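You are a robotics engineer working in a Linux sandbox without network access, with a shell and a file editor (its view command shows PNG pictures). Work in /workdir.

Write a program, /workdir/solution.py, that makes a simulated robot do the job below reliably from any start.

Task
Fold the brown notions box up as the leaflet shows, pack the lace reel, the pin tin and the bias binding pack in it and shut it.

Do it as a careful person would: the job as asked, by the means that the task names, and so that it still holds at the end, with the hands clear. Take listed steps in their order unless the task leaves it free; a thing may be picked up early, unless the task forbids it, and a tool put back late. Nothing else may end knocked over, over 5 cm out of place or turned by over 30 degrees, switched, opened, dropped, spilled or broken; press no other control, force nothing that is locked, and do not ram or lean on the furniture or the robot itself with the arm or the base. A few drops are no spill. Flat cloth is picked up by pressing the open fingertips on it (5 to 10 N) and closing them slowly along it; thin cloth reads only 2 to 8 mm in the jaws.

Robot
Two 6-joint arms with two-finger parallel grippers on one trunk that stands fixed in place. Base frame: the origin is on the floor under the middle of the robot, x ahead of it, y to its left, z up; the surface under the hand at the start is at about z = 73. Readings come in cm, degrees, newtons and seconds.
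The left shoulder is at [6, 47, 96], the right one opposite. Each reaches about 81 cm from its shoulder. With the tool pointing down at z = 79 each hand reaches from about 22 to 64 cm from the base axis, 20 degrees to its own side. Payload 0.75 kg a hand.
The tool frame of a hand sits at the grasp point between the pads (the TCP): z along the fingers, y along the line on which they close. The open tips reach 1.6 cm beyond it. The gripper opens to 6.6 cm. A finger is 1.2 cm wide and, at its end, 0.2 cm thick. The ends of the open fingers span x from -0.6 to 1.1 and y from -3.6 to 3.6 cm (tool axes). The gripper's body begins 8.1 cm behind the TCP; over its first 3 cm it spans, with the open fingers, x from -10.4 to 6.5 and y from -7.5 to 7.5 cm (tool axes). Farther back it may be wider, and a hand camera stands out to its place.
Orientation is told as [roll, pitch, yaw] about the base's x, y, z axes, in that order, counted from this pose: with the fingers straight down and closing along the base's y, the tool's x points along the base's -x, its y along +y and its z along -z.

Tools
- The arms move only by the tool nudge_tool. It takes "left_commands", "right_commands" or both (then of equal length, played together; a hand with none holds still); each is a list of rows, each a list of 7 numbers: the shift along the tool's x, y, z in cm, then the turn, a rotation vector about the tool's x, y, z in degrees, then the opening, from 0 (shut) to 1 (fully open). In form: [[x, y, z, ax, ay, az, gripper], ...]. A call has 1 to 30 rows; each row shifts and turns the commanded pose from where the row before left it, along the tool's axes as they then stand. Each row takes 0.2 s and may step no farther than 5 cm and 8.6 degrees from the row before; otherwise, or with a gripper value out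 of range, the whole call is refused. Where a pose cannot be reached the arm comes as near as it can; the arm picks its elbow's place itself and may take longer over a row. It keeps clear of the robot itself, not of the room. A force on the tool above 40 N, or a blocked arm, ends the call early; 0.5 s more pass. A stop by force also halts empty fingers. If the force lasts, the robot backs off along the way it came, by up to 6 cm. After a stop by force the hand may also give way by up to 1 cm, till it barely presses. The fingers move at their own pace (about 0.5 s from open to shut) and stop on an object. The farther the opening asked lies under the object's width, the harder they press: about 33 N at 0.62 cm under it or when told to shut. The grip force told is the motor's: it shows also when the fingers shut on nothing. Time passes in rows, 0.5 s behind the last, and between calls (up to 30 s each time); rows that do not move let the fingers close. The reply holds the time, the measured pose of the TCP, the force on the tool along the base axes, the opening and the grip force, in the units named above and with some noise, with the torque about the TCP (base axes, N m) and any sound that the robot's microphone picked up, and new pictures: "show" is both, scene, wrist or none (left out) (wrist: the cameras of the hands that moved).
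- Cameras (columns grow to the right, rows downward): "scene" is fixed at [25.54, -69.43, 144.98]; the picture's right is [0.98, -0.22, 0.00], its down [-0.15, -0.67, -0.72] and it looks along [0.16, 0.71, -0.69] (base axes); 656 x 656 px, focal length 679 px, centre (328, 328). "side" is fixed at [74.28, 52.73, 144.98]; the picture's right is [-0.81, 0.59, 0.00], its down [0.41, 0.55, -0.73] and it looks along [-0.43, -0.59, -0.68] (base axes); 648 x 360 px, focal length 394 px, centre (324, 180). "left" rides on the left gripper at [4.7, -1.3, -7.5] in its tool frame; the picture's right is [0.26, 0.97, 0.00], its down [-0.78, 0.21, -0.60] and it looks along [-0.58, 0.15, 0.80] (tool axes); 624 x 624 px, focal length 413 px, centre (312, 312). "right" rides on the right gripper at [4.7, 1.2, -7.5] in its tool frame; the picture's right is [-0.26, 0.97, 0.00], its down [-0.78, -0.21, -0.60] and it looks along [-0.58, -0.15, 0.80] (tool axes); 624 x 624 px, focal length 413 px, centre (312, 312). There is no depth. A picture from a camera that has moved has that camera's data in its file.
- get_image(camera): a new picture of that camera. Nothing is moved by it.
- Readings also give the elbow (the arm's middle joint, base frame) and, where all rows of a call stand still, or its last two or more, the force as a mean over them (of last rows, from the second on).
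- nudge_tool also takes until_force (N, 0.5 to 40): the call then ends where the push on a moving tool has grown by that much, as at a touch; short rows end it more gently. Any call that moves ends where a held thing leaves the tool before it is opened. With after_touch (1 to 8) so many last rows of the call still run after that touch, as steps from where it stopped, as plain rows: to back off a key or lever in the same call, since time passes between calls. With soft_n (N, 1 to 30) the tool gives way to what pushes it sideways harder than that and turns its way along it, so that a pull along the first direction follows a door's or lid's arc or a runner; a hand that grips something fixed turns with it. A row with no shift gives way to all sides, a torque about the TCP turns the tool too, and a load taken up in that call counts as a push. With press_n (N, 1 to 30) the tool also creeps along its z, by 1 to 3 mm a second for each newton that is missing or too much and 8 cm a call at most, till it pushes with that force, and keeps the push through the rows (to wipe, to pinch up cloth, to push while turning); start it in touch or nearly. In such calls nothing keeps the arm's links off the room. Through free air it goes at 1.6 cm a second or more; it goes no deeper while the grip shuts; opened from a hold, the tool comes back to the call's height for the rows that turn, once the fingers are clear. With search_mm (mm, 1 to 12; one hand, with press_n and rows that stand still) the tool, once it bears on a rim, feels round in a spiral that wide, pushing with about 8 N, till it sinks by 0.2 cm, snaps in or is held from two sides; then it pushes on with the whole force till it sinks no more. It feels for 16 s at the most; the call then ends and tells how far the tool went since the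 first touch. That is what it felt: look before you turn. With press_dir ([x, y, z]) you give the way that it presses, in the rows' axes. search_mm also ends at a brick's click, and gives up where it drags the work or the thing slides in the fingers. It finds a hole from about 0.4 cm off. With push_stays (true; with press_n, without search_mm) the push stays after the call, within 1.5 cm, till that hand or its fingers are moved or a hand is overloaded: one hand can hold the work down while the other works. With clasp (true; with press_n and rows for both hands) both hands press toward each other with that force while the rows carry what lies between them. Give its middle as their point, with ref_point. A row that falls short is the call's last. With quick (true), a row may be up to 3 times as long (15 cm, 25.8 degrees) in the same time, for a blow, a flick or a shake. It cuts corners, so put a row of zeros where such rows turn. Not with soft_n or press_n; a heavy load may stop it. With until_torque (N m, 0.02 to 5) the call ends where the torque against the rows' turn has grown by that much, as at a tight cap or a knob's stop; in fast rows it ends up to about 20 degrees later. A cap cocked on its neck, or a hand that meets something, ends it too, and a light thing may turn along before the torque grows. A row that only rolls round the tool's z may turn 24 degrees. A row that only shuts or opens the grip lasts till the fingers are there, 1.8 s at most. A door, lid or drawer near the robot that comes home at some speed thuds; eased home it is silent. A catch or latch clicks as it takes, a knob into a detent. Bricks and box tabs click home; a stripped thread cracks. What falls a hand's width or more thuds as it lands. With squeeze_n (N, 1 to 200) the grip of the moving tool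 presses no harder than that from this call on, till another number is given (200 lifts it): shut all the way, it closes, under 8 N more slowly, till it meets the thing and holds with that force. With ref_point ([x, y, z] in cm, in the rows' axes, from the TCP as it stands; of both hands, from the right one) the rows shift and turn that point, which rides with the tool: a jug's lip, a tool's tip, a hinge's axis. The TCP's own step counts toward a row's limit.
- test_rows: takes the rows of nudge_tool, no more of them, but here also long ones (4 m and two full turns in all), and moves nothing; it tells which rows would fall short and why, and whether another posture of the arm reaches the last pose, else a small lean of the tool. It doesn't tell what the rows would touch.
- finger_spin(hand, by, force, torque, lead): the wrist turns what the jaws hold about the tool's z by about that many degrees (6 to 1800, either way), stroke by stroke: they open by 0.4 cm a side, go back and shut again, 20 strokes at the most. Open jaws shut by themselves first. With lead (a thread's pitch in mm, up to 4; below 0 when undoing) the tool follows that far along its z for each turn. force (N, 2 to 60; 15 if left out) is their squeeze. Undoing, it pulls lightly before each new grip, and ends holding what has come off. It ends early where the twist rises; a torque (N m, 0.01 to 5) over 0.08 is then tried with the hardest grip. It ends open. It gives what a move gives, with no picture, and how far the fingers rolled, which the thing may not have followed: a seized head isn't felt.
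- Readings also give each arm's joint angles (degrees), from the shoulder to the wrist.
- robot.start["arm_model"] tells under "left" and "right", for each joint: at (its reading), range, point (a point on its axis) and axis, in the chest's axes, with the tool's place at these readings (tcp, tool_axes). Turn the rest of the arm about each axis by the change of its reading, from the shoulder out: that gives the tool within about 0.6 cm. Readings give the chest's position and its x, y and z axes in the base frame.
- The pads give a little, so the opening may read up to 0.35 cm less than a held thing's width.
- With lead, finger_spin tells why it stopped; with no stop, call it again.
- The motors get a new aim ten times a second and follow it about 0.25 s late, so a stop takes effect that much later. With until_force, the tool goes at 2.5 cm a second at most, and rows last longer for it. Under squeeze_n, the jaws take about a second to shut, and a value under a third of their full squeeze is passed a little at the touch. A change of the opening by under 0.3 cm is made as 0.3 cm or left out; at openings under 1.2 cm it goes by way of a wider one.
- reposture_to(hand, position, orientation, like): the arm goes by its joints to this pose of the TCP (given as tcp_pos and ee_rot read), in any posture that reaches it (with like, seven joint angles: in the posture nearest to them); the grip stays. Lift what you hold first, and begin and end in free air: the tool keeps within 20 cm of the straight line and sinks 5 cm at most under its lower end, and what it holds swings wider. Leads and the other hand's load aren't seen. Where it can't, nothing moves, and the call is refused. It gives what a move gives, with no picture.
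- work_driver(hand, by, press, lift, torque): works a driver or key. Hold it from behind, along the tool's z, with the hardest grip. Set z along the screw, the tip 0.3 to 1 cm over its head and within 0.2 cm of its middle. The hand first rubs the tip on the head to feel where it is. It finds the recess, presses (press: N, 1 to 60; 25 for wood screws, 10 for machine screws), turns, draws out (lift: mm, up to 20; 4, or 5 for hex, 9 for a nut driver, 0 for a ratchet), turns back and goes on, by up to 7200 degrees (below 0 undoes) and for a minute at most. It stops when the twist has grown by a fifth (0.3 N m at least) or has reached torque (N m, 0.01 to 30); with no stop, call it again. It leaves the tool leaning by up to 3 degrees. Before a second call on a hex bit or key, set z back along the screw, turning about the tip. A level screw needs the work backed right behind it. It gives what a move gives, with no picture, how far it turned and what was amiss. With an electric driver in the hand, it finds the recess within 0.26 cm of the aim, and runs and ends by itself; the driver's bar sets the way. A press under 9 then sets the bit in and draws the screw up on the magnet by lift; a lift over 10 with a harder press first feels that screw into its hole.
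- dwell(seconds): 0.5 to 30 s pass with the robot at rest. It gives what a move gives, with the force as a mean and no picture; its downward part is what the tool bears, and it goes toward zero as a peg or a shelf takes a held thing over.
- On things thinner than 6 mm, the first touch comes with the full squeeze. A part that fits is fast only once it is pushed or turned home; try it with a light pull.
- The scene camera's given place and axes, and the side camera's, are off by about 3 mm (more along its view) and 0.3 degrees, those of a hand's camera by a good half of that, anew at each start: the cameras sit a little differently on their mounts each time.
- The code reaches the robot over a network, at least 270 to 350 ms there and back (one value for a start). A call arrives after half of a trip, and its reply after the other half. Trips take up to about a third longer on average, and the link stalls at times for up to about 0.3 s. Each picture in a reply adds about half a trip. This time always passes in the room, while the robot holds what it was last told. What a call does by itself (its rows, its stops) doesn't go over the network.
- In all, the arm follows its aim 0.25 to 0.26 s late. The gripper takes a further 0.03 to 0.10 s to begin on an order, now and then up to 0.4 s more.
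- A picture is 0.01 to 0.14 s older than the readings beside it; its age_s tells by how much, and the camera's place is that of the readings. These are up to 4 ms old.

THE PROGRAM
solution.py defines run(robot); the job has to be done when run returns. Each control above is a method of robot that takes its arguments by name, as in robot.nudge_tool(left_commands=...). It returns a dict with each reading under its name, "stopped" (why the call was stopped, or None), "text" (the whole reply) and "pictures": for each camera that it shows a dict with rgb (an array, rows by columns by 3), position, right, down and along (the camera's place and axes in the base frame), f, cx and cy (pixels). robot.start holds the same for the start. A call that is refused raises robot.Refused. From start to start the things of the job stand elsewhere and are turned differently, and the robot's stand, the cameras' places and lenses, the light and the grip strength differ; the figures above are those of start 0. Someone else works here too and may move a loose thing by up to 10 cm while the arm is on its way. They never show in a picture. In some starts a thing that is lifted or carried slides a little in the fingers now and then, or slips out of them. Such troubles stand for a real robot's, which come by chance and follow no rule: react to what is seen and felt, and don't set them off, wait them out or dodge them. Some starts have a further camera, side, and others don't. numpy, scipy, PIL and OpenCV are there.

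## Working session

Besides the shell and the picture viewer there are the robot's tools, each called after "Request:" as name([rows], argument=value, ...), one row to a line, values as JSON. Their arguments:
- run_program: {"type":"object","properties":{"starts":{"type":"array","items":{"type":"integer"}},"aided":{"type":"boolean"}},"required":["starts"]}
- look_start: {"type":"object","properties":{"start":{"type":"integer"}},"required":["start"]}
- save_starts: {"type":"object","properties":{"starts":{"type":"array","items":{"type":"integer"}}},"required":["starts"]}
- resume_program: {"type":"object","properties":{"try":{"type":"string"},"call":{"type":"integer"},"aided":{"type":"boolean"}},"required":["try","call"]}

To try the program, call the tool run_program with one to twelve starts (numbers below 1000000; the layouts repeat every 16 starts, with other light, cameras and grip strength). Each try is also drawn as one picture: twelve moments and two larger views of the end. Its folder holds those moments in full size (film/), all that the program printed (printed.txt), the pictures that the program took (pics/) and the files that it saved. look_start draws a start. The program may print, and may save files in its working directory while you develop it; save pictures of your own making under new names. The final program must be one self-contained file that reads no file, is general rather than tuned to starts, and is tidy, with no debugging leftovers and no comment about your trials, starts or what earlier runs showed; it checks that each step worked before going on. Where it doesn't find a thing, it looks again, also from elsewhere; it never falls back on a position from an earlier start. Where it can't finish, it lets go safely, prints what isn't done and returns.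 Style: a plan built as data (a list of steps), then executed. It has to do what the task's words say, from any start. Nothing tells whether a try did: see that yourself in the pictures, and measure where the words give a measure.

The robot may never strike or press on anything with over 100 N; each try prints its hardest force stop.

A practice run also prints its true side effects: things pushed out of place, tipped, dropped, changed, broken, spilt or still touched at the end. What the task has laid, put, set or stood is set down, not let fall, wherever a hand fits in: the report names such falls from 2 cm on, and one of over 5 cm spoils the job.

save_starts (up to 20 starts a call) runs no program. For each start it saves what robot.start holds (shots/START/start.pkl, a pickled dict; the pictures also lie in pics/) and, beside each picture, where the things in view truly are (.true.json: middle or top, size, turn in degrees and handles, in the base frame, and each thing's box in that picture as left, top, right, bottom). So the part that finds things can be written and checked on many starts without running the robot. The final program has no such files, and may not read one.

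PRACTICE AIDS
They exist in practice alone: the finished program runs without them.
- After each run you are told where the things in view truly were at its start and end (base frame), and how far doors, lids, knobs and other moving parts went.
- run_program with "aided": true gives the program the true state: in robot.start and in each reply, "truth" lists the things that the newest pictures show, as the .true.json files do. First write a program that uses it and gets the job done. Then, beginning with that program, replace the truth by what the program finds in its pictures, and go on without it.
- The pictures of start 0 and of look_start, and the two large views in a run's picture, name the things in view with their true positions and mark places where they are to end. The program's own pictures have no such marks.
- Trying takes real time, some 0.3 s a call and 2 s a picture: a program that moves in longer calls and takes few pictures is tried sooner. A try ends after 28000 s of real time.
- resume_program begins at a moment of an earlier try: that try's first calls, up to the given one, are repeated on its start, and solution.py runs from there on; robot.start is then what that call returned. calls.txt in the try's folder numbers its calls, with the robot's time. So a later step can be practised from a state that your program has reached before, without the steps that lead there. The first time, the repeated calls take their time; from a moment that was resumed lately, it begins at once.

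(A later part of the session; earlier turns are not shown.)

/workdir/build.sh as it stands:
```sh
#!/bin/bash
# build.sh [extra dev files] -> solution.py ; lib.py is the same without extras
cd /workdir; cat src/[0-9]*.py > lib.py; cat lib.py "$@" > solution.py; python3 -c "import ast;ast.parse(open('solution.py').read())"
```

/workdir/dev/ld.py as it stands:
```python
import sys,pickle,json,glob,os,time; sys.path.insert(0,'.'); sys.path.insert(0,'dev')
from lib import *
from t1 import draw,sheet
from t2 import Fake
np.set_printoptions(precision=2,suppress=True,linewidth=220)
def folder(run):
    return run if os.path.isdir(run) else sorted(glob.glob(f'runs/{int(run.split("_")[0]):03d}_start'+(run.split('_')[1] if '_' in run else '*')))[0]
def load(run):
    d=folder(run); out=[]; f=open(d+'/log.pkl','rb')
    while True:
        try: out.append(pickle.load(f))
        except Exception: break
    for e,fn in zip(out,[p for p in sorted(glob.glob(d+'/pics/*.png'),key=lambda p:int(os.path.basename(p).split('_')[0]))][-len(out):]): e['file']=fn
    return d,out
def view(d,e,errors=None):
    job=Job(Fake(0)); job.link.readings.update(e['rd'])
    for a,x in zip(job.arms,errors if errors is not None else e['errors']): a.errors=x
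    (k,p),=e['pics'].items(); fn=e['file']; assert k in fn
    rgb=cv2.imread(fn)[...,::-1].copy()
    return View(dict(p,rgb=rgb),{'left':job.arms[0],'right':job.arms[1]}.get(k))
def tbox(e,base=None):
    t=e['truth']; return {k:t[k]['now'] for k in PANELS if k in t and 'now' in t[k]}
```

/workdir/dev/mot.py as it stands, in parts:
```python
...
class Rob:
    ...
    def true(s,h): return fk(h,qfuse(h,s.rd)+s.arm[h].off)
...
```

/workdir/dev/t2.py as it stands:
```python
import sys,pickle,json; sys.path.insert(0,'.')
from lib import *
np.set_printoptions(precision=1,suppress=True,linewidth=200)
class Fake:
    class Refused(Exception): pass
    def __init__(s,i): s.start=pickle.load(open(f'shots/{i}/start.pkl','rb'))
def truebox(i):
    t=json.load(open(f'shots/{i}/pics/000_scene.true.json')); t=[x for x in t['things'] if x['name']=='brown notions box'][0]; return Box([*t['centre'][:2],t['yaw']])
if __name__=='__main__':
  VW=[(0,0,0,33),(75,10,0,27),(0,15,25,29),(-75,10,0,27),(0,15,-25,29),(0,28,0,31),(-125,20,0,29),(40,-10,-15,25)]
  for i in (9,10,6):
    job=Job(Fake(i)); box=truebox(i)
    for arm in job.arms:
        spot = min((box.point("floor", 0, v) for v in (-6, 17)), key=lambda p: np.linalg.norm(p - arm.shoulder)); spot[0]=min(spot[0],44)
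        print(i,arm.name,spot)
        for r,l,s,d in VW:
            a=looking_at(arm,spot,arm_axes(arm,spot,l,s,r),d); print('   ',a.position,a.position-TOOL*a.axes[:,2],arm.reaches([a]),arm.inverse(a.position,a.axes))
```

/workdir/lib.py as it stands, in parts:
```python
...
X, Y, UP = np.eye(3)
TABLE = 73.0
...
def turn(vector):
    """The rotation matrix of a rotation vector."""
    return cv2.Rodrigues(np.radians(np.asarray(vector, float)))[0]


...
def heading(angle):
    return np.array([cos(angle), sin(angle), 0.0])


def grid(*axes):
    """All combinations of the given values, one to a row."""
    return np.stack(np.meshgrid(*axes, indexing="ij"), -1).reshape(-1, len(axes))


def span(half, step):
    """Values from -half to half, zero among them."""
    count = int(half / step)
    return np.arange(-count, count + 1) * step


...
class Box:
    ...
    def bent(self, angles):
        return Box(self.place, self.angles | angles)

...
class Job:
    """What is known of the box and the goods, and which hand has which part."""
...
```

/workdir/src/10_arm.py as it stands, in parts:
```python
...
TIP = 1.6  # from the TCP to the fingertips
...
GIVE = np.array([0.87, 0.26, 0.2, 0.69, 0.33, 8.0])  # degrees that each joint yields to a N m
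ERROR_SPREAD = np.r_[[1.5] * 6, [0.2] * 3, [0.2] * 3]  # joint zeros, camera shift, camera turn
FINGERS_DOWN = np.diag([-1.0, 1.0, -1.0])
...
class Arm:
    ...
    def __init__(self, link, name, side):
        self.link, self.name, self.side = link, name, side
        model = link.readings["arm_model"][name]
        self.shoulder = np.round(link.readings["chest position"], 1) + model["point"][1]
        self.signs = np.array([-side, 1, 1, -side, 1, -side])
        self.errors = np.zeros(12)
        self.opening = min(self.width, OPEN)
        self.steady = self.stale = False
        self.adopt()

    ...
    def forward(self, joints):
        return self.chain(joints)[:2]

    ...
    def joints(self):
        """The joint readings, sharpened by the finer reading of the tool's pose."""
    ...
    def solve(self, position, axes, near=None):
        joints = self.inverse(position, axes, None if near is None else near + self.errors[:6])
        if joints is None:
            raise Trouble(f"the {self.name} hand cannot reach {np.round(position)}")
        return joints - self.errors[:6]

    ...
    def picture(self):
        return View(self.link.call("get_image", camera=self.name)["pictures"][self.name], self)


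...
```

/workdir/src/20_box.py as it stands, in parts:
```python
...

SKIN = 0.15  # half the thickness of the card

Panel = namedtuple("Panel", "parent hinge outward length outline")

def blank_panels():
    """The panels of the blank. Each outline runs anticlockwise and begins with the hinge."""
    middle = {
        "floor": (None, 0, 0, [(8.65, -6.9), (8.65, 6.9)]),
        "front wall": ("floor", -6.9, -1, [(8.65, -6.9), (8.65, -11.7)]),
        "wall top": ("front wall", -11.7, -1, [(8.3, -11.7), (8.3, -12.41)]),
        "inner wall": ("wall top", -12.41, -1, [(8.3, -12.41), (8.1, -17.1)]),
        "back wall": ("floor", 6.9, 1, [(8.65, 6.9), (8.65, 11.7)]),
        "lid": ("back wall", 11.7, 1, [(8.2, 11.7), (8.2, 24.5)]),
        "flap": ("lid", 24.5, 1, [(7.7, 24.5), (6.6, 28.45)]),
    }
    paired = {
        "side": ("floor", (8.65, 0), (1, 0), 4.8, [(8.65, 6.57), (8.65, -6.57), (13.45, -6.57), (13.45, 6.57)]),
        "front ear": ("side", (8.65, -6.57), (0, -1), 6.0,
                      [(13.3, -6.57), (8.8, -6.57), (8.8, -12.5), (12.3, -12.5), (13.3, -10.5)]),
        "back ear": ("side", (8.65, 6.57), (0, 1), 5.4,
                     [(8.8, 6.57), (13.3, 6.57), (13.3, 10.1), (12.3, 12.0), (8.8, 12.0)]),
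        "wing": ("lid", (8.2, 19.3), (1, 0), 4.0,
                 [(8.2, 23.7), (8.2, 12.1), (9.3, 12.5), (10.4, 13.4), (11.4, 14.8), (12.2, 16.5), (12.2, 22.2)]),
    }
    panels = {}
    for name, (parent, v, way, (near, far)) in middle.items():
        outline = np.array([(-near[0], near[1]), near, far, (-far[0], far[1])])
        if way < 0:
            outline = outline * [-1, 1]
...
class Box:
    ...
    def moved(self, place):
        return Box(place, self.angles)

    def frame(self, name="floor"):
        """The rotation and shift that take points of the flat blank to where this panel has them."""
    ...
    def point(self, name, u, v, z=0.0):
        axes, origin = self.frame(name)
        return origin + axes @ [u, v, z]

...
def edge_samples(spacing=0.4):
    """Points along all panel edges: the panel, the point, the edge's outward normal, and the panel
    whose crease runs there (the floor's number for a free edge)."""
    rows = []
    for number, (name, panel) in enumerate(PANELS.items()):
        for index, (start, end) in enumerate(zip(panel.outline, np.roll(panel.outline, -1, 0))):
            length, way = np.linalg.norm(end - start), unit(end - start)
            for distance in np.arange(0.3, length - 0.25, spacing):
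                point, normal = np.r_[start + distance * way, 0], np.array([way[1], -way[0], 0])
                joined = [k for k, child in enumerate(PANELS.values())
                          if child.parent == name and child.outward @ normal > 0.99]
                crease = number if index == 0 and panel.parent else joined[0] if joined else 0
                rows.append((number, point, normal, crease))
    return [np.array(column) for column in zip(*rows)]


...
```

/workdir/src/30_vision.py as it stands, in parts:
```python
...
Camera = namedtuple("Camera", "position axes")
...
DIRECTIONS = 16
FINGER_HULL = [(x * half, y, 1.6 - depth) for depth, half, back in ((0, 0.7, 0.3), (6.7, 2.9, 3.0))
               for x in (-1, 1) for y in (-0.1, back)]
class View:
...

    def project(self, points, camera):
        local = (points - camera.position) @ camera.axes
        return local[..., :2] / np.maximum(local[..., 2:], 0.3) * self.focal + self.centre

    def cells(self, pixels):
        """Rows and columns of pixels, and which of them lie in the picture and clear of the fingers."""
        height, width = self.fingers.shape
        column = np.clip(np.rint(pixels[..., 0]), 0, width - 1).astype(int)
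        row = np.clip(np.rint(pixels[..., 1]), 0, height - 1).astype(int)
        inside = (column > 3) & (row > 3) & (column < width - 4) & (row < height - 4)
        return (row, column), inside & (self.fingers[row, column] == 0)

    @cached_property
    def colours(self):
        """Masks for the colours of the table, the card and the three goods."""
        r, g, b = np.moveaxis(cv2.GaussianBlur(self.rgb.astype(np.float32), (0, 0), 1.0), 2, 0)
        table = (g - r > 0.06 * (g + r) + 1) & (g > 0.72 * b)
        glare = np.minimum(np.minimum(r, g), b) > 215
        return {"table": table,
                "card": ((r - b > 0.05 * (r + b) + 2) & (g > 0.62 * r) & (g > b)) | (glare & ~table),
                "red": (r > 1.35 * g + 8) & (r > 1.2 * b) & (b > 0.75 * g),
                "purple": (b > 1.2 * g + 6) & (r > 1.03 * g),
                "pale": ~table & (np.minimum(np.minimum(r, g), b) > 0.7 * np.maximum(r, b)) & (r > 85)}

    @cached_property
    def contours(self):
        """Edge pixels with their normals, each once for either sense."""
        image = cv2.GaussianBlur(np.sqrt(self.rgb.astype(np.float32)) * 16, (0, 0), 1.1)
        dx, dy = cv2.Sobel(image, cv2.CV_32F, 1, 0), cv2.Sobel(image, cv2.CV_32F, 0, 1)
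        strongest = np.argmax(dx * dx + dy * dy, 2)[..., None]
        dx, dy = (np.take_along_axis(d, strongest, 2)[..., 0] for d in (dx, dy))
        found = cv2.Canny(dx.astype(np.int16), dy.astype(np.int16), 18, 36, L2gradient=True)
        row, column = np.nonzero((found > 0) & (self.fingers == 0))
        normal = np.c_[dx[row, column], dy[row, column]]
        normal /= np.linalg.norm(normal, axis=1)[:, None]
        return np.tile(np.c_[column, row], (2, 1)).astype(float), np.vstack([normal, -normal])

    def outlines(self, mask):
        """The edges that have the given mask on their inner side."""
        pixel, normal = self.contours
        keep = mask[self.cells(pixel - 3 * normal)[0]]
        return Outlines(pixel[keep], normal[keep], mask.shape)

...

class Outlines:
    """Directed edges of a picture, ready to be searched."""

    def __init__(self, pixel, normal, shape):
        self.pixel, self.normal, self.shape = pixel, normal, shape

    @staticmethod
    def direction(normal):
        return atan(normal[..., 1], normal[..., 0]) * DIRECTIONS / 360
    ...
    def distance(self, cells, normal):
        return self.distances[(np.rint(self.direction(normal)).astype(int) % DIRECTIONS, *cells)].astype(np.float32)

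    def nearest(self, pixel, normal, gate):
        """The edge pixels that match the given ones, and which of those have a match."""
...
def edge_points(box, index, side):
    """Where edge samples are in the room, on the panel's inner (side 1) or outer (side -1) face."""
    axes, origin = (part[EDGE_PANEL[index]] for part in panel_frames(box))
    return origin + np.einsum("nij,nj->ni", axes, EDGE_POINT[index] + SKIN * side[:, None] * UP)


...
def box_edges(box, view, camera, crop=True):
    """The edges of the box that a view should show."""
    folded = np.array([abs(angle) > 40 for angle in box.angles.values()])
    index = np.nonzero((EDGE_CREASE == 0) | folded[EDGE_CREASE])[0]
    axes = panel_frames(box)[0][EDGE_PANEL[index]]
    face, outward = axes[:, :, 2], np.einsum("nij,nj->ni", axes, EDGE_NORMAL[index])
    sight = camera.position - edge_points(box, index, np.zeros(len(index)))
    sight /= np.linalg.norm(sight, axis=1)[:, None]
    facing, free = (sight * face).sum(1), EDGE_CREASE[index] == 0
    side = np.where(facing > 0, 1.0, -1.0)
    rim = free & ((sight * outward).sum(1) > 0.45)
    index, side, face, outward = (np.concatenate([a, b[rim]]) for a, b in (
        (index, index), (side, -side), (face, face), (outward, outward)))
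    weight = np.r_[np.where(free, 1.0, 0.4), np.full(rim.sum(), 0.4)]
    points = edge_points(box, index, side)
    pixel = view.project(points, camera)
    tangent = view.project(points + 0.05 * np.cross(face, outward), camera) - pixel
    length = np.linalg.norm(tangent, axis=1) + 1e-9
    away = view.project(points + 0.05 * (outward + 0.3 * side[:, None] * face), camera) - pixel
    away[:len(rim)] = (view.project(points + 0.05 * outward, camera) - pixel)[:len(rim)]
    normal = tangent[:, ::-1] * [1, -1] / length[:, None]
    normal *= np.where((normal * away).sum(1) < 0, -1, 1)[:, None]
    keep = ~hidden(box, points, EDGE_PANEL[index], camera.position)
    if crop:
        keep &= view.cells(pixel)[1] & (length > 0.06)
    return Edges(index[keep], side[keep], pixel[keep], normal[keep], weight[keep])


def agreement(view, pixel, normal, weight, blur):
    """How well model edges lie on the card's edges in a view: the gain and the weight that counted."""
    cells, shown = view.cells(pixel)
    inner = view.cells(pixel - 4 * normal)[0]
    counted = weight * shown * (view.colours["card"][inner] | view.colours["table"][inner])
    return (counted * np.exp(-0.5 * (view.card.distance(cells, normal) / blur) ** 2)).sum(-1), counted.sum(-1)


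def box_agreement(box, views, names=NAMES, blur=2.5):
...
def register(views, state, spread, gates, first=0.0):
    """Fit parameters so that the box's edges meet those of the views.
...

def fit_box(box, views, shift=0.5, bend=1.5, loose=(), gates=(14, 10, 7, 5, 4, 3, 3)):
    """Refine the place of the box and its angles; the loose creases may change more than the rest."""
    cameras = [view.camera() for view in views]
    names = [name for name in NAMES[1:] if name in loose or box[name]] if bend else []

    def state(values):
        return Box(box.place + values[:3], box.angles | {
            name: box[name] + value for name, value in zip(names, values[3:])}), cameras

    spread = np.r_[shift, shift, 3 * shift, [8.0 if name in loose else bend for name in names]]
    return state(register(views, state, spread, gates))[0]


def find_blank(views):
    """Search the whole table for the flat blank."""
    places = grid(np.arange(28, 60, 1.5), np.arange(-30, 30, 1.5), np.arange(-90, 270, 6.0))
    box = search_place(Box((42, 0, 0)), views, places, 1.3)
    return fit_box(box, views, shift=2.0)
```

```bash
cd /workdir; python3 - <<'E'
s=open('src/20_box.py').read()
s=s.replace('"front wall": ("floor", -6.9, -1, [(8.65, -6.9), (8.65, -11.7)]),','"front wall": ("floor", -6.9, -1, [(8.74, -6.9), (8.74, -11.7)]),')
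s=s.replace('[(8.3, -11.7), (8.3, -12.41)]','[(8.37, -11.7), (8.37, -12.41)]').replace('[(8.3, -12.41), (8.1, -17.1)]','[(8.33, -12.41), (8.12, -17.0)]')
s=s.replace('[(13.3, -6.57), (8.8, -6.57), (8.8, -12.5), (12.3, -12.5), (13.3, -10.5)]','[(13.28, -6.57), (8.95, -6.57), (8.95, -12.55), (12.28, -12.55), (13.28, -10.5)]')
s=s.replace('[(8.8, 6.57), (13.3, 6.57), (13.3, 10.1), (12.3, 12.0), (8.8, 12.0)]','[(8.95, 6.57), (13.28, 6.57), (13.28, 10.1), (12.28, 12.0), (8.95, 12.0)]')
s=s.replace('''                rows.append((number, point, normal, crease))
''','''                if name == "inner wall" and normal[1] < -0.99 and TABS[0] < abs(point[0]) < TABS[1]:
                    point += 0.27 * normal
                rows.append((number, point, normal, crease))
    for way, u, (v, facing) in itertools.product((-1, 1), np.arange(*TABS, spacing), ((-6.0, -1), (-6.45, 1))):
        rows.append((0, np.array([way * u, v, 0]), facing * Y, 0))
''')
s=s.replace('''SKIN = 0.15  # half the thickness of the card
''','''SKIN = 0.15  # half the thickness of the card
TABS = 3.1, 6.4  # where the inner wall's tabs and the floor's slots begin and end, to either side
''')
s=s.replace('''"""Points along all panel edges: the panel,''','''"""Points along all edges of the card: the panel,''')
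open('src/20_box.py','w').write(s)

s=open('src/10_arm.py').read()
s=s.replace("ERROR_SPREAD = np.r_[[1.5] * 6, [0.2] * 3, [0.2] * 3]  # joint zeros, camera shift, camera turn","ERROR_SPREAD = np.r_[[1.5] * 6, [0.2] * 3]  # of the joints' zeros and of the camera's turn on its mount")
s=s.replace("self.errors = np.zeros(12)","self.errors, self.camera_shift = np.zeros(9), np.zeros(3)")
open('src/10_arm.py','w').write(s)

s=open('src/30_vision.py').read()
a=s.index("FINGER_HULL ="); b=s.index("    def project(")
s=s[:a]+'''FINGER_HULL = [(x, y, TIP - depth) for depth, low, high, back in ((0, -0.5, 0.85, 0.3), (6.7, -2.9, 2.9, 3.0))
               for x in (low, high) for y in (-0.1, back)]


class View:
    """A picture with its camera. For a hand camera the pose follows the arm's calibration."""

    def __init__(self, picture, arm=None):
        self.rgb = np.asarray(picture["rgb"])
        self.focal = picture["f"]
        self.centre = np.array([picture["cx"], picture["cy"]]) - 0.5
        axes = np.column_stack([picture["right"], picture["down"], picture["along"]])
        self.given = Camera(np.array(picture["position"], float), Rotation.from_matrix(axes).as_matrix())
        self.arm = arm
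        if arm:
            self.joints, self.width = arm.joints(), arm.width
            self.tool = arm.forward(self.joints)

    def mount(self, shift):
        """A hand camera in the tool's frame."""
        position, axes = self.tool
        return Camera(axes.T @ (self.given.position - position) + shift, axes.T @ self.given.axes)

    def camera(self, errors=None):
        if not self.arm:
            return self.given
        errors = self.arm.errors if errors is None else errors
        position, axes = self.arm.forward(self.joints + errors[:6])
        mount, turned = self.mount(self.arm.camera_shift), axes @ turn(errors[6:])
        return Camera(position + TIP * axes[:, 2] + turned @ (mount.position - TIP * UP), turned @ mount.axes)

    @cached_property
    def fingers(self):
        """The part of the picture that the hand's own fingers cover."""
        mask = np.zeros(self.rgb.shape[:2], np.uint8)
        for side in (-1, 1) if self.arm else ():
            corners = (np.array(FINGER_HULL) + [0, self.width / 2, 0]) * [1, side, 1]
            pixels = self.project(corners, self.mount(self.arm.camera_shift))
            cv2.fillConvexPoly(mask, cv2.convexHull(np.int32(pixels)), 1)
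        return cv2.dilate(mask, np.ones((9, 9), np.uint8))

'''+s[b:]
s=s.replace('''        height, width = self.fingers.shape
        column = np.clip(np.rint(pixels[..., 0]), 0, width - 1).astype(int)
        row = np.clip(np.rint(pixels[..., 1]), 0, height - 1).astype(int)
        inside = (column > 3) & (row > 3) & (column < width - 4) & (row < height - 4)
        return (row, column), inside & (self.fingers[row, column] == 0)
''','''        height, width = self.rgb.shape[:2]
        column = np.clip(np.rint(pixels[..., 0]), 0, width - 1).astype(int)
        row = np.clip(np.rint(pixels[..., 1]), 0, height - 1).astype(int)
        return row, column

    def shows(self, cells):
        """Which cells lie in the picture and clear of the fingers."""
        (row, column), (height, width) = cells, self.rgb.shape[:2]
        return (column > 3) & (row > 3) & (column < width - 4) & (row < height - 4) & (self.fingers[cells] == 0)
''').replace('''"""Rows and columns of pixels, and which of them lie in the picture and clear of the fingers."""''','''"""The rows and columns of pixels."""''')
s=s.replace("np.nonzero((found > 0) & (self.fingers == 0))","np.nonzero(found)")
a=s.index("    def outlines(self, mask):"); b=s.index("class Outlines")
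s=s[:a]+'''    @cached_property
    def card(self):
        """The edges that have card on their inner side."""
        pixel, normal = self.contours
        keep = self.colours["card"][self.cells(pixel - 3 * normal)] & self.shows(self.cells(pixel))
        return Outlines(pixel[keep], normal[keep], self.rgb.shape[:2])

    @cached_property
    def dark(self):
        """The edges that are darker on their inner side."""
        (pixel, normal), light = self.contours, cv2.GaussianBlur(self.rgb, (0, 0), 1.0).max(2).astype(int)
        keep = light[self.cells(pixel - 3 * normal)] + 8 < light[self.cells(pixel + 3 * normal)]
        return Outlines(pixel[keep], normal[keep], light.shape)


'''+s[b:]
s=s.replace("keep &= view.cells(pixel)[1] & (length > 0.06)","keep &= view.shows(view.cells(pixel)) & (length > 0.06)")
s=s.replace('''    cells, shown = view.cells(pixel)
    inner = view.cells(pixel - 4 * normal)[0]
    counted = weight * shown * (''','''    cells, inner = view.cells(pixel), view.cells(pixel - 4 * normal)
    counted = weight * view.shows(cells) * (''')
open('src/30_vision.py','w').write(s)
open('src/35_calib.py','w').write('''

# ---------------------------------------------------------------------------------- calibration

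def finger_edges(view, shift):
    """Where the outlines of the two fingertips should be in a hand camera's view, and their normals."""
    half, rows = view.width / 2, []
    for side in (-1, 1):
        rows += [((x, side * (half - 0.03), TIP), (1, 0, 0), side) for x in np.linspace(-0.1, 0.55, 5)]
        rows += [((0.82 + 0.22 * depth, side * (half + 0.2 + 0.37 * depth), TIP - depth),
                  (0.22, side * 0.37, -1), side) for depth in np.linspace(0.2, 1.6, 5)]
    points, tangents, sides = map(np.array, zip(*rows))
    pixel = view.project(points, view.mount(shift))
    step = view.project(points + 0.01 * tangents, view.mount(shift)) - pixel
    return pixel, step[:, ::-1] * [1, -1] * (sides / np.linalg.norm(step, axis=1))[:, None]


def fit_camera_shift(views):
    """How far a hand camera sits from its given place, judged by the fingertips in its views."""
    def misfit(shift):
        pixel, normal = finger_edges(views[0], shift)
        return sum(view.dark.distance(view.cells(pixel), normal).clip(0, 6).sum() for view in views)

    shift = min(grid(*[span(0.6, 0.1)] * 3), key=misfit)
    for gate in (5, 4, 3):
        pixel, normal = finger_edges(views[0], shift)
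        slope = np.array([((finger_edges(views[0], shift + step)[0] - pixel) * normal).sum(1) / 0.01
                          for step in 0.01 * np.eye(3)]).T
        pairs = [view.dark.nearest(pixel, normal, gate) for view in views]
        error = np.concatenate([((pixel - target) * normal).sum(1)[paired] for target, paired in pairs])
        slope = np.concatenate([slope[paired] for _, paired in pairs])
        shift = shift - np.linalg.solve(slope.T @ slope + 25 * np.eye(3), slope.T @ error + 25 * shift)
    return shift


def guess_errors(box, views):
    """A first guess at an arm's joint zeros: the best of many that are drawn at random."""
    guesses = np.random.default_rng(0).normal(size=(1200, 9)) * ERROR_SPREAD * (np.arange(9) < 6)
    score = np.zeros(len(guesses))
    for view in views:
        edges = box_edges(box, view, view.camera())
        points, normal = edge_points(box, edges.index[::4], edges.side[::4]), edges.normal[::4]
        pixel = np.array([view.project(points, view.camera(guess)) for guess in guesses])
        score += agreement(view, pixel, np.broadcast_to(normal, pixel.shape), 1.0, 10.0)[0]
    return guesses[np.argmax(score)]


def fit_calibration(box, arms, views):
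    """Fit both arms' joint zeros and camera mounts, and the place of the flat blank, to the views."""
    first = [np.zeros(3)]
    for arm in arms:
        own = [view for view in views if view.arm is arm]
        arm.camera_shift = fit_camera_shift(own)
        first.append(guess_errors(box, own[:4]))

    def state(values):
        errors = dict(zip(arms, values[3:].reshape(2, 9)))
        return box.moved(box.place + values[:3]), [view.camera(errors[view.arm]) for view in views]

    values = register(views, state, np.r_[0.4, 0.4, 0.4, ERROR_SPREAD, ERROR_SPREAD],
                      (40, 30, 22, 16, 12, 8, 6, 4, 3, 3, 2.5, 2.5), np.concatenate(first))
    for arm, errors in zip(arms, values[3:].reshape(2, 9)):
        arm.errors = errors
    return state(values)[0]
''')
E
./build.sh; cat > tmp/a.py <<'E'
import sys; sys.path.insert(0,'/workdir/dev')
from ld import *
import t2
for run in('77_9','77_4'):
  d,L=load(run); z=[np.zeros(9)]*2; V=[view(d,e,z) for e in L[:-2]]; arms={}
  for v in V:
    if v.arm: v.arm=arms.setdefault(v.arm.name,v.arm)
  t=time.time(); box=find_blank([v for v in V if not v.arm]); H=[v for v in V if v.arm]; A=list(arms.values())
  b=fit_calibration(box,A,H); print(box.place,b.place,time.time()-t)
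  for a in A: print(a.errors,a.camera_shift)
  print(np.array([g/max(c,1) for g,c in (box_agreement(b,[v],blur=1.5) for v in H)]))
E
python3 tmp/a.py
```

```text
[ 44.39 -11.58   2.4 ] [ 44.8  -11.38   2.92] 6.815806865692139
[ 0.8  -0.14  0.32 -1.23  0.12  1.41 -0.17  0.21  0.03] [ 0.21 -0.01 -0.17]
[ 1.25  0.23 -0.3  -2.22 -1.06  2.12 -0.27  0.06  0.04] [-0.08 -0.02 -0.07]
[0.96 0.99 0.97 0.97 0.99 0.99 0.98 0.97 0.98 1.   0.99 0.99 1.   0.96 0.99 0.99 0.99 1.  ]
[48.34 -3.19  1.22] [48.48 -3.79  0.29] 6.035110235214233
[-1.46  0.26 -0.46  0.38 -2.16 -0.47 -0.02  0.08 -0.01] [ 0.04 -0.13 -0.14]
[-1.41  0.09 -0.04  0.56  2.33  0.65  0.25  0.01  0.01] [-0.18 -0.12  0.06]
[0.99 0.99 0.99 0.97 0.98 0.97 0.97 0.98 1.   0.79 1.   0.99 0.99 0.99 0.99 0.99 0.99 1.  ]
```

```bash
cd /workdir; python3 - <<'E'
s=open('src/30_vision.py').read()
s=s.replace('''    @cached_property
    def card(self):
        """The edges that have card on their inner side."""
        pixel, normal = self.contours
        keep = self.colours["card"][self.cells(pixel - 3 * normal)] & self.shows(self.cells(pixel))
        return Outlines(pixel[keep], normal[keep], self.rgb.shape[:2])

    @cached_property
    def dark(self):
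        """The edges that are darker on their inner side."""
        (pixel, normal), light = self.contours, cv2.GaussianBlur(self.rgb, (0, 0), 1.0).max(2).astype(int)
        keep = light[self.cells(pixel - 3 * normal)] + 8 < light[self.cells(pixel + 3 * normal)]
        return Outlines(pixel[keep], normal[keep], light.shape)
''','''    def outlines(self, mask):
        """The edges that have the given mask on their inner side."""
        pixel, normal = self.contours
        keep = mask[self.cells(pixel - 3 * normal)] & self.shows(self.cells(pixel))
        return Outlines(pixel[keep], normal[keep], mask.shape)

    @cached_property
    def card(self):
        return self.outlines(self.colours["card"])

    @cached_property
    def things(self):
        return self.outlines(~self.colours["table"])

    @cached_property
    def dark(self):
        """The edges that are darker on their inner side."""
        (pixel, normal), light = self.contours, cv2.GaussianBlur(self.rgb, (0, 0), 1.0).max(2).astype(int)
        keep = light[self.cells(pixel - 3 * normal)] + 8 < light[self.cells(pixel + 3 * normal)]
        return Outlines(pixel[keep], normal[keep], light.shape)

    def sample(self, colour, points):
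        """Which points in the room show this colour, and which of them are in view at all."""
        cells = self.cells(self.project(points, self.camera()))
        shown = self.shows(cells)
        return self.colours[colour][cells] & shown, shown
''')
s=s.replace('''def fit_box(''','''def search_angle(box, views, name, low, high):
    """The box with the angle of one crease that suits the views best."""
    def score(angle):
        gain, counted = box_agreement(box.bent({name: angle}), views, blur=4.0)
        return gain - 0.4 * counted - 0.02 * abs(angle - box[name])

    return box.bent({name: max(np.arange(low, high + 1, 3.0), key=score)})


def fit_box(''')
open('src/30_vision.py','w').write(s)
open('src/37_goods.py','w').write('''

# ---------------------------------------------------------------------------------- seeing the goods

Good = namedtuple("Good", "colour length width height slot")
GOODS = {"lace reel": Good("pale", 5.2, 5.2, 1.8, (-4.6, -1.0)),
         "pin tin": Good("red", 5.0, 5.0, 1.8, (4.6, -1.0)),
         "bias binding pack": Good("purple", 6.8, 4.0, 1.7, (0.0, 3.95))}


def is_round(good):
    return good.length == good.width


def rims(good, places):
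    """Points round the foot of a thing for each of many places (x, y, yaw), and their outward normals."""
    if is_round(good):
        normals = np.array([heading(angle) for angle in range(0, 360, 18)])
        points = normals * good.width / 2
    else:
        normals = np.repeat([X, Y, -X, -Y], 5, 0)
        along = np.tile(np.linspace(-0.8, 0.8, 5), 4)[:, None]
        points = (normals + along * np.cross(UP, normals)) * [good.length / 2, good.width / 2, 0]
    turns = Rotation.from_euler("z", places[:, 2:], degrees=True).as_matrix()
    return (np.einsum("pij,nj->pni", turns, points) + (places * [1, 1, 0] + TABLE * UP)[:, None],
            np.einsum("pij,nj->pni", turns, normals))


def colour_scores(good, view, places):
    """How much each place looks like the thing: its size, its colour, and bare table round it."""
    points, normals = rims(good, places)
    far = ((view.camera().position - points) * normals).sum(-1, keepdims=True) < 0
    outline = points + far * good.height * UP
    middle = outline.mean(1, keepdims=True)
    body = np.concatenate([outline - 0.5 * normals, (outline[:, ::2] + middle) / 2], 1)
    ring, shown = view.sample("table", outline + 0.8 * normals)
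    share = {colour: view.sample(colour, body)[0].mean(1) for colour in ("table", "red", "purple", "pale")}
    foreign = sum(share[colour] for colour in ("red", "purple") if colour != good.colour)
    own = np.minimum(share[good.colour] / (0.7 if good.colour == "pale" else 0.25), 1)
    return (ring.sum(1) / np.maximum(shown.sum(1), 15) - share["table"]) * own - 3 * foreign


def edge_scores(good, view, places, blur):
    """How well the rim of the thing's top lies on edges of the view, for each place."""
    points, normals = rims(good, places)
    points, camera = points + good.height * UP, view.camera()
    pixel = view.project(points, camera)
    step = view.project(points + 0.05 * np.cross(UP, normals), camera) - pixel
    cells = view.cells(pixel)
    distance, shown = view.things.distance(cells, step[..., ::-1] * [-1, 1]), view.shows(cells)
    blur = blur * view.focal / np.linalg.norm(points.mean((0, 1)) - camera.position) + 0.7
    return (np.exp(-0.5 * (distance / blur) ** 2) * shown).sum(1) / np.maximum(shown.sum(1), 14)


def fit_good(good, view, place, reach=1.2):
    """Refine the place of a thing by its edges. Gives the place and how well it fits."""
    for share in (1, 0.3, 0.1):
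        shifts = span(reach * share, reach * share / 5.01)
        places = place + grid(shifts, shifts, [0] if is_round(good) else span(24 * share, 5.99 * share))
        scores = edge_scores(good, view, places, max(0.05, 0.15 * reach * share))
        place = places[np.argmax(scores)]
    return place, scores.max()


def spot_good(good, view):
    """Search a view for a thing that lies on the table. Gives its place, or None."""
    spots = grid(np.arange(22, 80, 0.8), np.arange(-62, 62, 0.8), [0])
    seen = view.sample(good.colour, spots + (TABLE + good.height) * UP)[0]
    seen = cv2.dilate(np.uint8(seen).reshape(len(np.unique(spots[:, 0])), -1), np.ones((7, 7), np.uint8))
    spots = spots[seen.ravel() > 0]
    if not len(spots):
        return None
    disc = good._replace(length=good.length * 0.8, width=good.length * 0.8) if not is_round(good) else good
    spots = spots[np.argsort(-colour_scores(disc, view, spots))[:40]]
    places = (spots[:, None] + grid([0], [0], [0] if is_round(good) else np.arange(0, 180, 12))).reshape(-1, 3)
    scores = colour_scores(good, view, places)
    place, fit = fit_good(good, view, places[np.argmax(scores)])
    return place if scores.max() > 0.65 and fit > 0.45 else None


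def bare_table(views, points):
    """Which points of the table top most views show to be bare."""
    bare, shown = np.sum([view.sample("table", points) for view in views], 0)
    return (bare > 0) & (bare >= 0.4 * shown)
''')
E
./build.sh; cat > tmp/a.py <<'E'
import sys; sys.path.insert(0,'/workdir/dev')
from ld import *
for i in range(16):
  job=Job(Fake(i)); out=[]; t0=time.time()
  for cam,p in job.link.readings['pictures'].items():
    if cam in('left','right'): continue
    v=View(p); T={x['name']:x for x in json.load(open(f'shots/{i}/pics/000_{cam}.true.json'))['things']}
    for n,g in GOODS.items():
        r=spot_good(g,v)
        if r is None: out.append(f'{cam[:2]}:{n[:4]} '+('MISS' if n in T else '-'))
        else: out.append(f'{cam[:2]}:{n[:4]} '+(f"{np.linalg.norm(r[:2]-T[n]['centre'][:2]):.1f}"+('' if is_round(g) else f"/{(r[2]-T[n]['yaw']+90)%180-90:.0f}") if n in T else f'FALSE{r[:2].round()}'))
  print(i,' | '.join(out),round(time.time()-t0,1))
for run in('77_9','77_4'):
  d,L=load(run); V=[view(d,e,[np.zeros(9)]*2) for e in L]; arms={}
  for v in V:
    if v.arm: v.arm=arms.setdefault(v.arm.name,v.arm)
  fit_calibration(find_blank(V[:2]),list(arms.values()),V[2:-2])
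  for n,g in GOODS.items():
    print(n,[('MISS' if n in e['truth'] else '-') if (r:=spot_good(g,v)) is None else str((r-[*e['truth'][n]['centre'][:2],0 if is_round(g) else e['truth'][n]['yaw']]).round(1)) if n in e['truth'] else f'FALSE{r}' for v,e in zip(V,L)])
E
python3 tmp/a.py
```

```text
0 sc:lace MISS | sc:pin  0.4 | sc:bias 0.5/-4 | si:lace 0.2 | si:pin  0.2 | si:bias 0.3/1 0.4
1 sc:lace 0.9 | sc:pin  0.5 | sc:bias 2.2/1 | si:lace MISS | si:pin  0.8 | si:bias MISS 0.4
2 sc:lace 1.2 | sc:pin  0.6 | sc:bias 1.0/3 | si:lace 0.1 | si:pin  0.6 | si:bias 0.7/2 0.4
3 sc:lace 0.5 | sc:pin  0.2 | sc:bias MISS | si:lace 0.2 | si:pin  0.1 | si:bias 0.7/-2 0.4
4 sc:lace 0.4 | sc:pin  0.9 | sc:bias 0.4/-0 | si:lace 0.8 | si:pin  MISS | si:bias 1.8/-8 0.4
5 sc:lace 0.3 | sc:pin  0.4 | sc:bias 0.4/1 | si:lace 0.5 | si:pin  0.4 | si:bias MISS 0.3
6 sc:lace 1.0 | sc:pin  MISS | sc:bias 1.0/-0 | si:lace 0.1 | si:pin  0.3 | si:bias 0.2/-1 0.3
7 sc:lace 0.9 | sc:pin  0.6 | sc:bias 0.9/-1 | si:lace 0.4 | si:pin  MISS | si:bias 0.2/9 0.4
8 sc:lace 0.6 | sc:pin  0.7 | sc:bias 0.6/-1 | si:lace 1.8 | si:pin  MISS | si:bias 2.3/-3 0.3
9 sc:lace 0.9 | sc:pin  0.2 | sc:bias 0.7/2 | si:lace 0.2 | si:pin  0.2 | si:bias 0.3/-1 0.4
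10 sc:lace 0.8 | sc:pin  0.6 | sc:bias 0.9/-1 | si:lace 0.7 | si:pin  1.1 | si:bias 0.6/0 0.4
11 sc:lace 0.3 | sc:pin  0.3 | sc:bias 0.4/1 | si:lace 0.3 | si:pin  0.7 | si:bias 0.6/-11 0.4
12 sc:lace MISS | sc:pin  0.4 | sc:bias 0.3/2 | si:lace 0.3 | si:pin  0.6 | si:bias 0.2/0 0.4
13 sc:lace 0.7 | sc:pin  0.1 | sc:bias MISS | si:lace 0.2 | si:pin  0.4 | si:bias 0.3/-0 0.4
14 sc:lace 0.1 | sc:pin  0.4 | sc:bias 0.4/-0 | si:lace 0.5 | si:pin  MISS | si:bias 1.1/0 0.4
15 sc:lace 0.3 | sc:pin  0.3 | sc:bias 0.4/-1 | si:lace 0.8 | si:pin  0.5 | si:bias 0.7/0 0.4
lace reel ['MISS', '[ 0.  -0.2  0. ]', '[-0.2  0.2  0. ]', 'MISS', 'MISS', 'MISS', 'MISS', 'MISS', 'MISS', 'MISS', '[-0.2 -0.2  0. ]', 'MISS', 'MISS', 'MISS', '[-0.2  0.   0. ]', 'MISS', 'MISS', 'MISS', 'MISS', 'MISS', 'MISS', 'MISS']
pin tin ['[-0.1  0.2  0. ]', 'MISS', 'MISS', 'MISS', '[ 0.3 -0.   0. ]', '[0.2 0.1 0. ]', 'MISS', 'MISS', 'MISS', 'MISS', 'MISS', '[0.4 0.3 0. ]', 'MISS', 'MISS', 'MISS', 'MISS', 'MISS', 'MISS', 'MISS', '[0.3 0.4 0. ]', 'MISS', '[0.3 0.3 0. ]']
bias binding pack ['MISS', '[  0.2   0.3 181. ]', '[ -0.1   0.2 180.4]', 'MISS', 'MISS', 'MISS', 'MISS', 'MISS', 'MISS', 'MISS', '[  0.1  -0.2 179.8]', 'MISS', 'MISS', 'MISS', 'MISS', 'MISS', 'MISS', 'MISS', 'MISS', 'MISS', '[ -0.    0.  180.4]', 'MISS']
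lace reel ['[ 0.  -0.4  0. ]', '[-0.2  0.7  0. ]', '[ 0.7 -0.9  0. ]', 'MISS', 'MISS', 'MISS', 'MISS', 'MISS', 'MISS', 'MISS', '[ 0.8 -0.9  0. ]', 'MISS', 'MISS', '[ 0.7 -0.7  0. ]', '[ 0.7 -0.9  0. ]', 'MISS', 'MISS', 'MISS', 'MISS', 'MISS', 'MISS', 'MISS']
pin tin ['MISS', 'MISS', 'MISS', 'MISS', 'MISS', '[-0.7 -0.8  0. ]', 'MISS', 'MISS', 'MISS', 'MISS', 'MISS', '[-0.8 -1.   0. ]', '[-1.4 -0.3  0. ]', 'MISS', 'MISS', 'MISS', 'MISS', '[-0.8 -0.8  0. ]', '[-0.7 -0.7  0. ]', '[-0.6 -0.7  0. ]', 'MISS', '[-0.7 -0.9  0. ]']
bias binding pack ['[-0.2 -0.4 -2.6]', '[-1.2  1.3 -8. ]', 'MISS', 'MISS', 'MISS', 'MISS', '[ 0.2 -1.3 -0.2]', 'MISS', 'MISS', '[ 0.  -1.3 -2. ]', 'MISS', 'MISS', '[ 0.3 -1.4 -0.2]', 'MISS', 'MISS', '[ 0.2 -1.3 -5.6]', '[-0.1 -1.7 -2.6]', '[ 0.2 -1.4 -5. ]', 'MISS', 'MISS', '[ 0.3 -1.3  0.4]', 'MISS']
```

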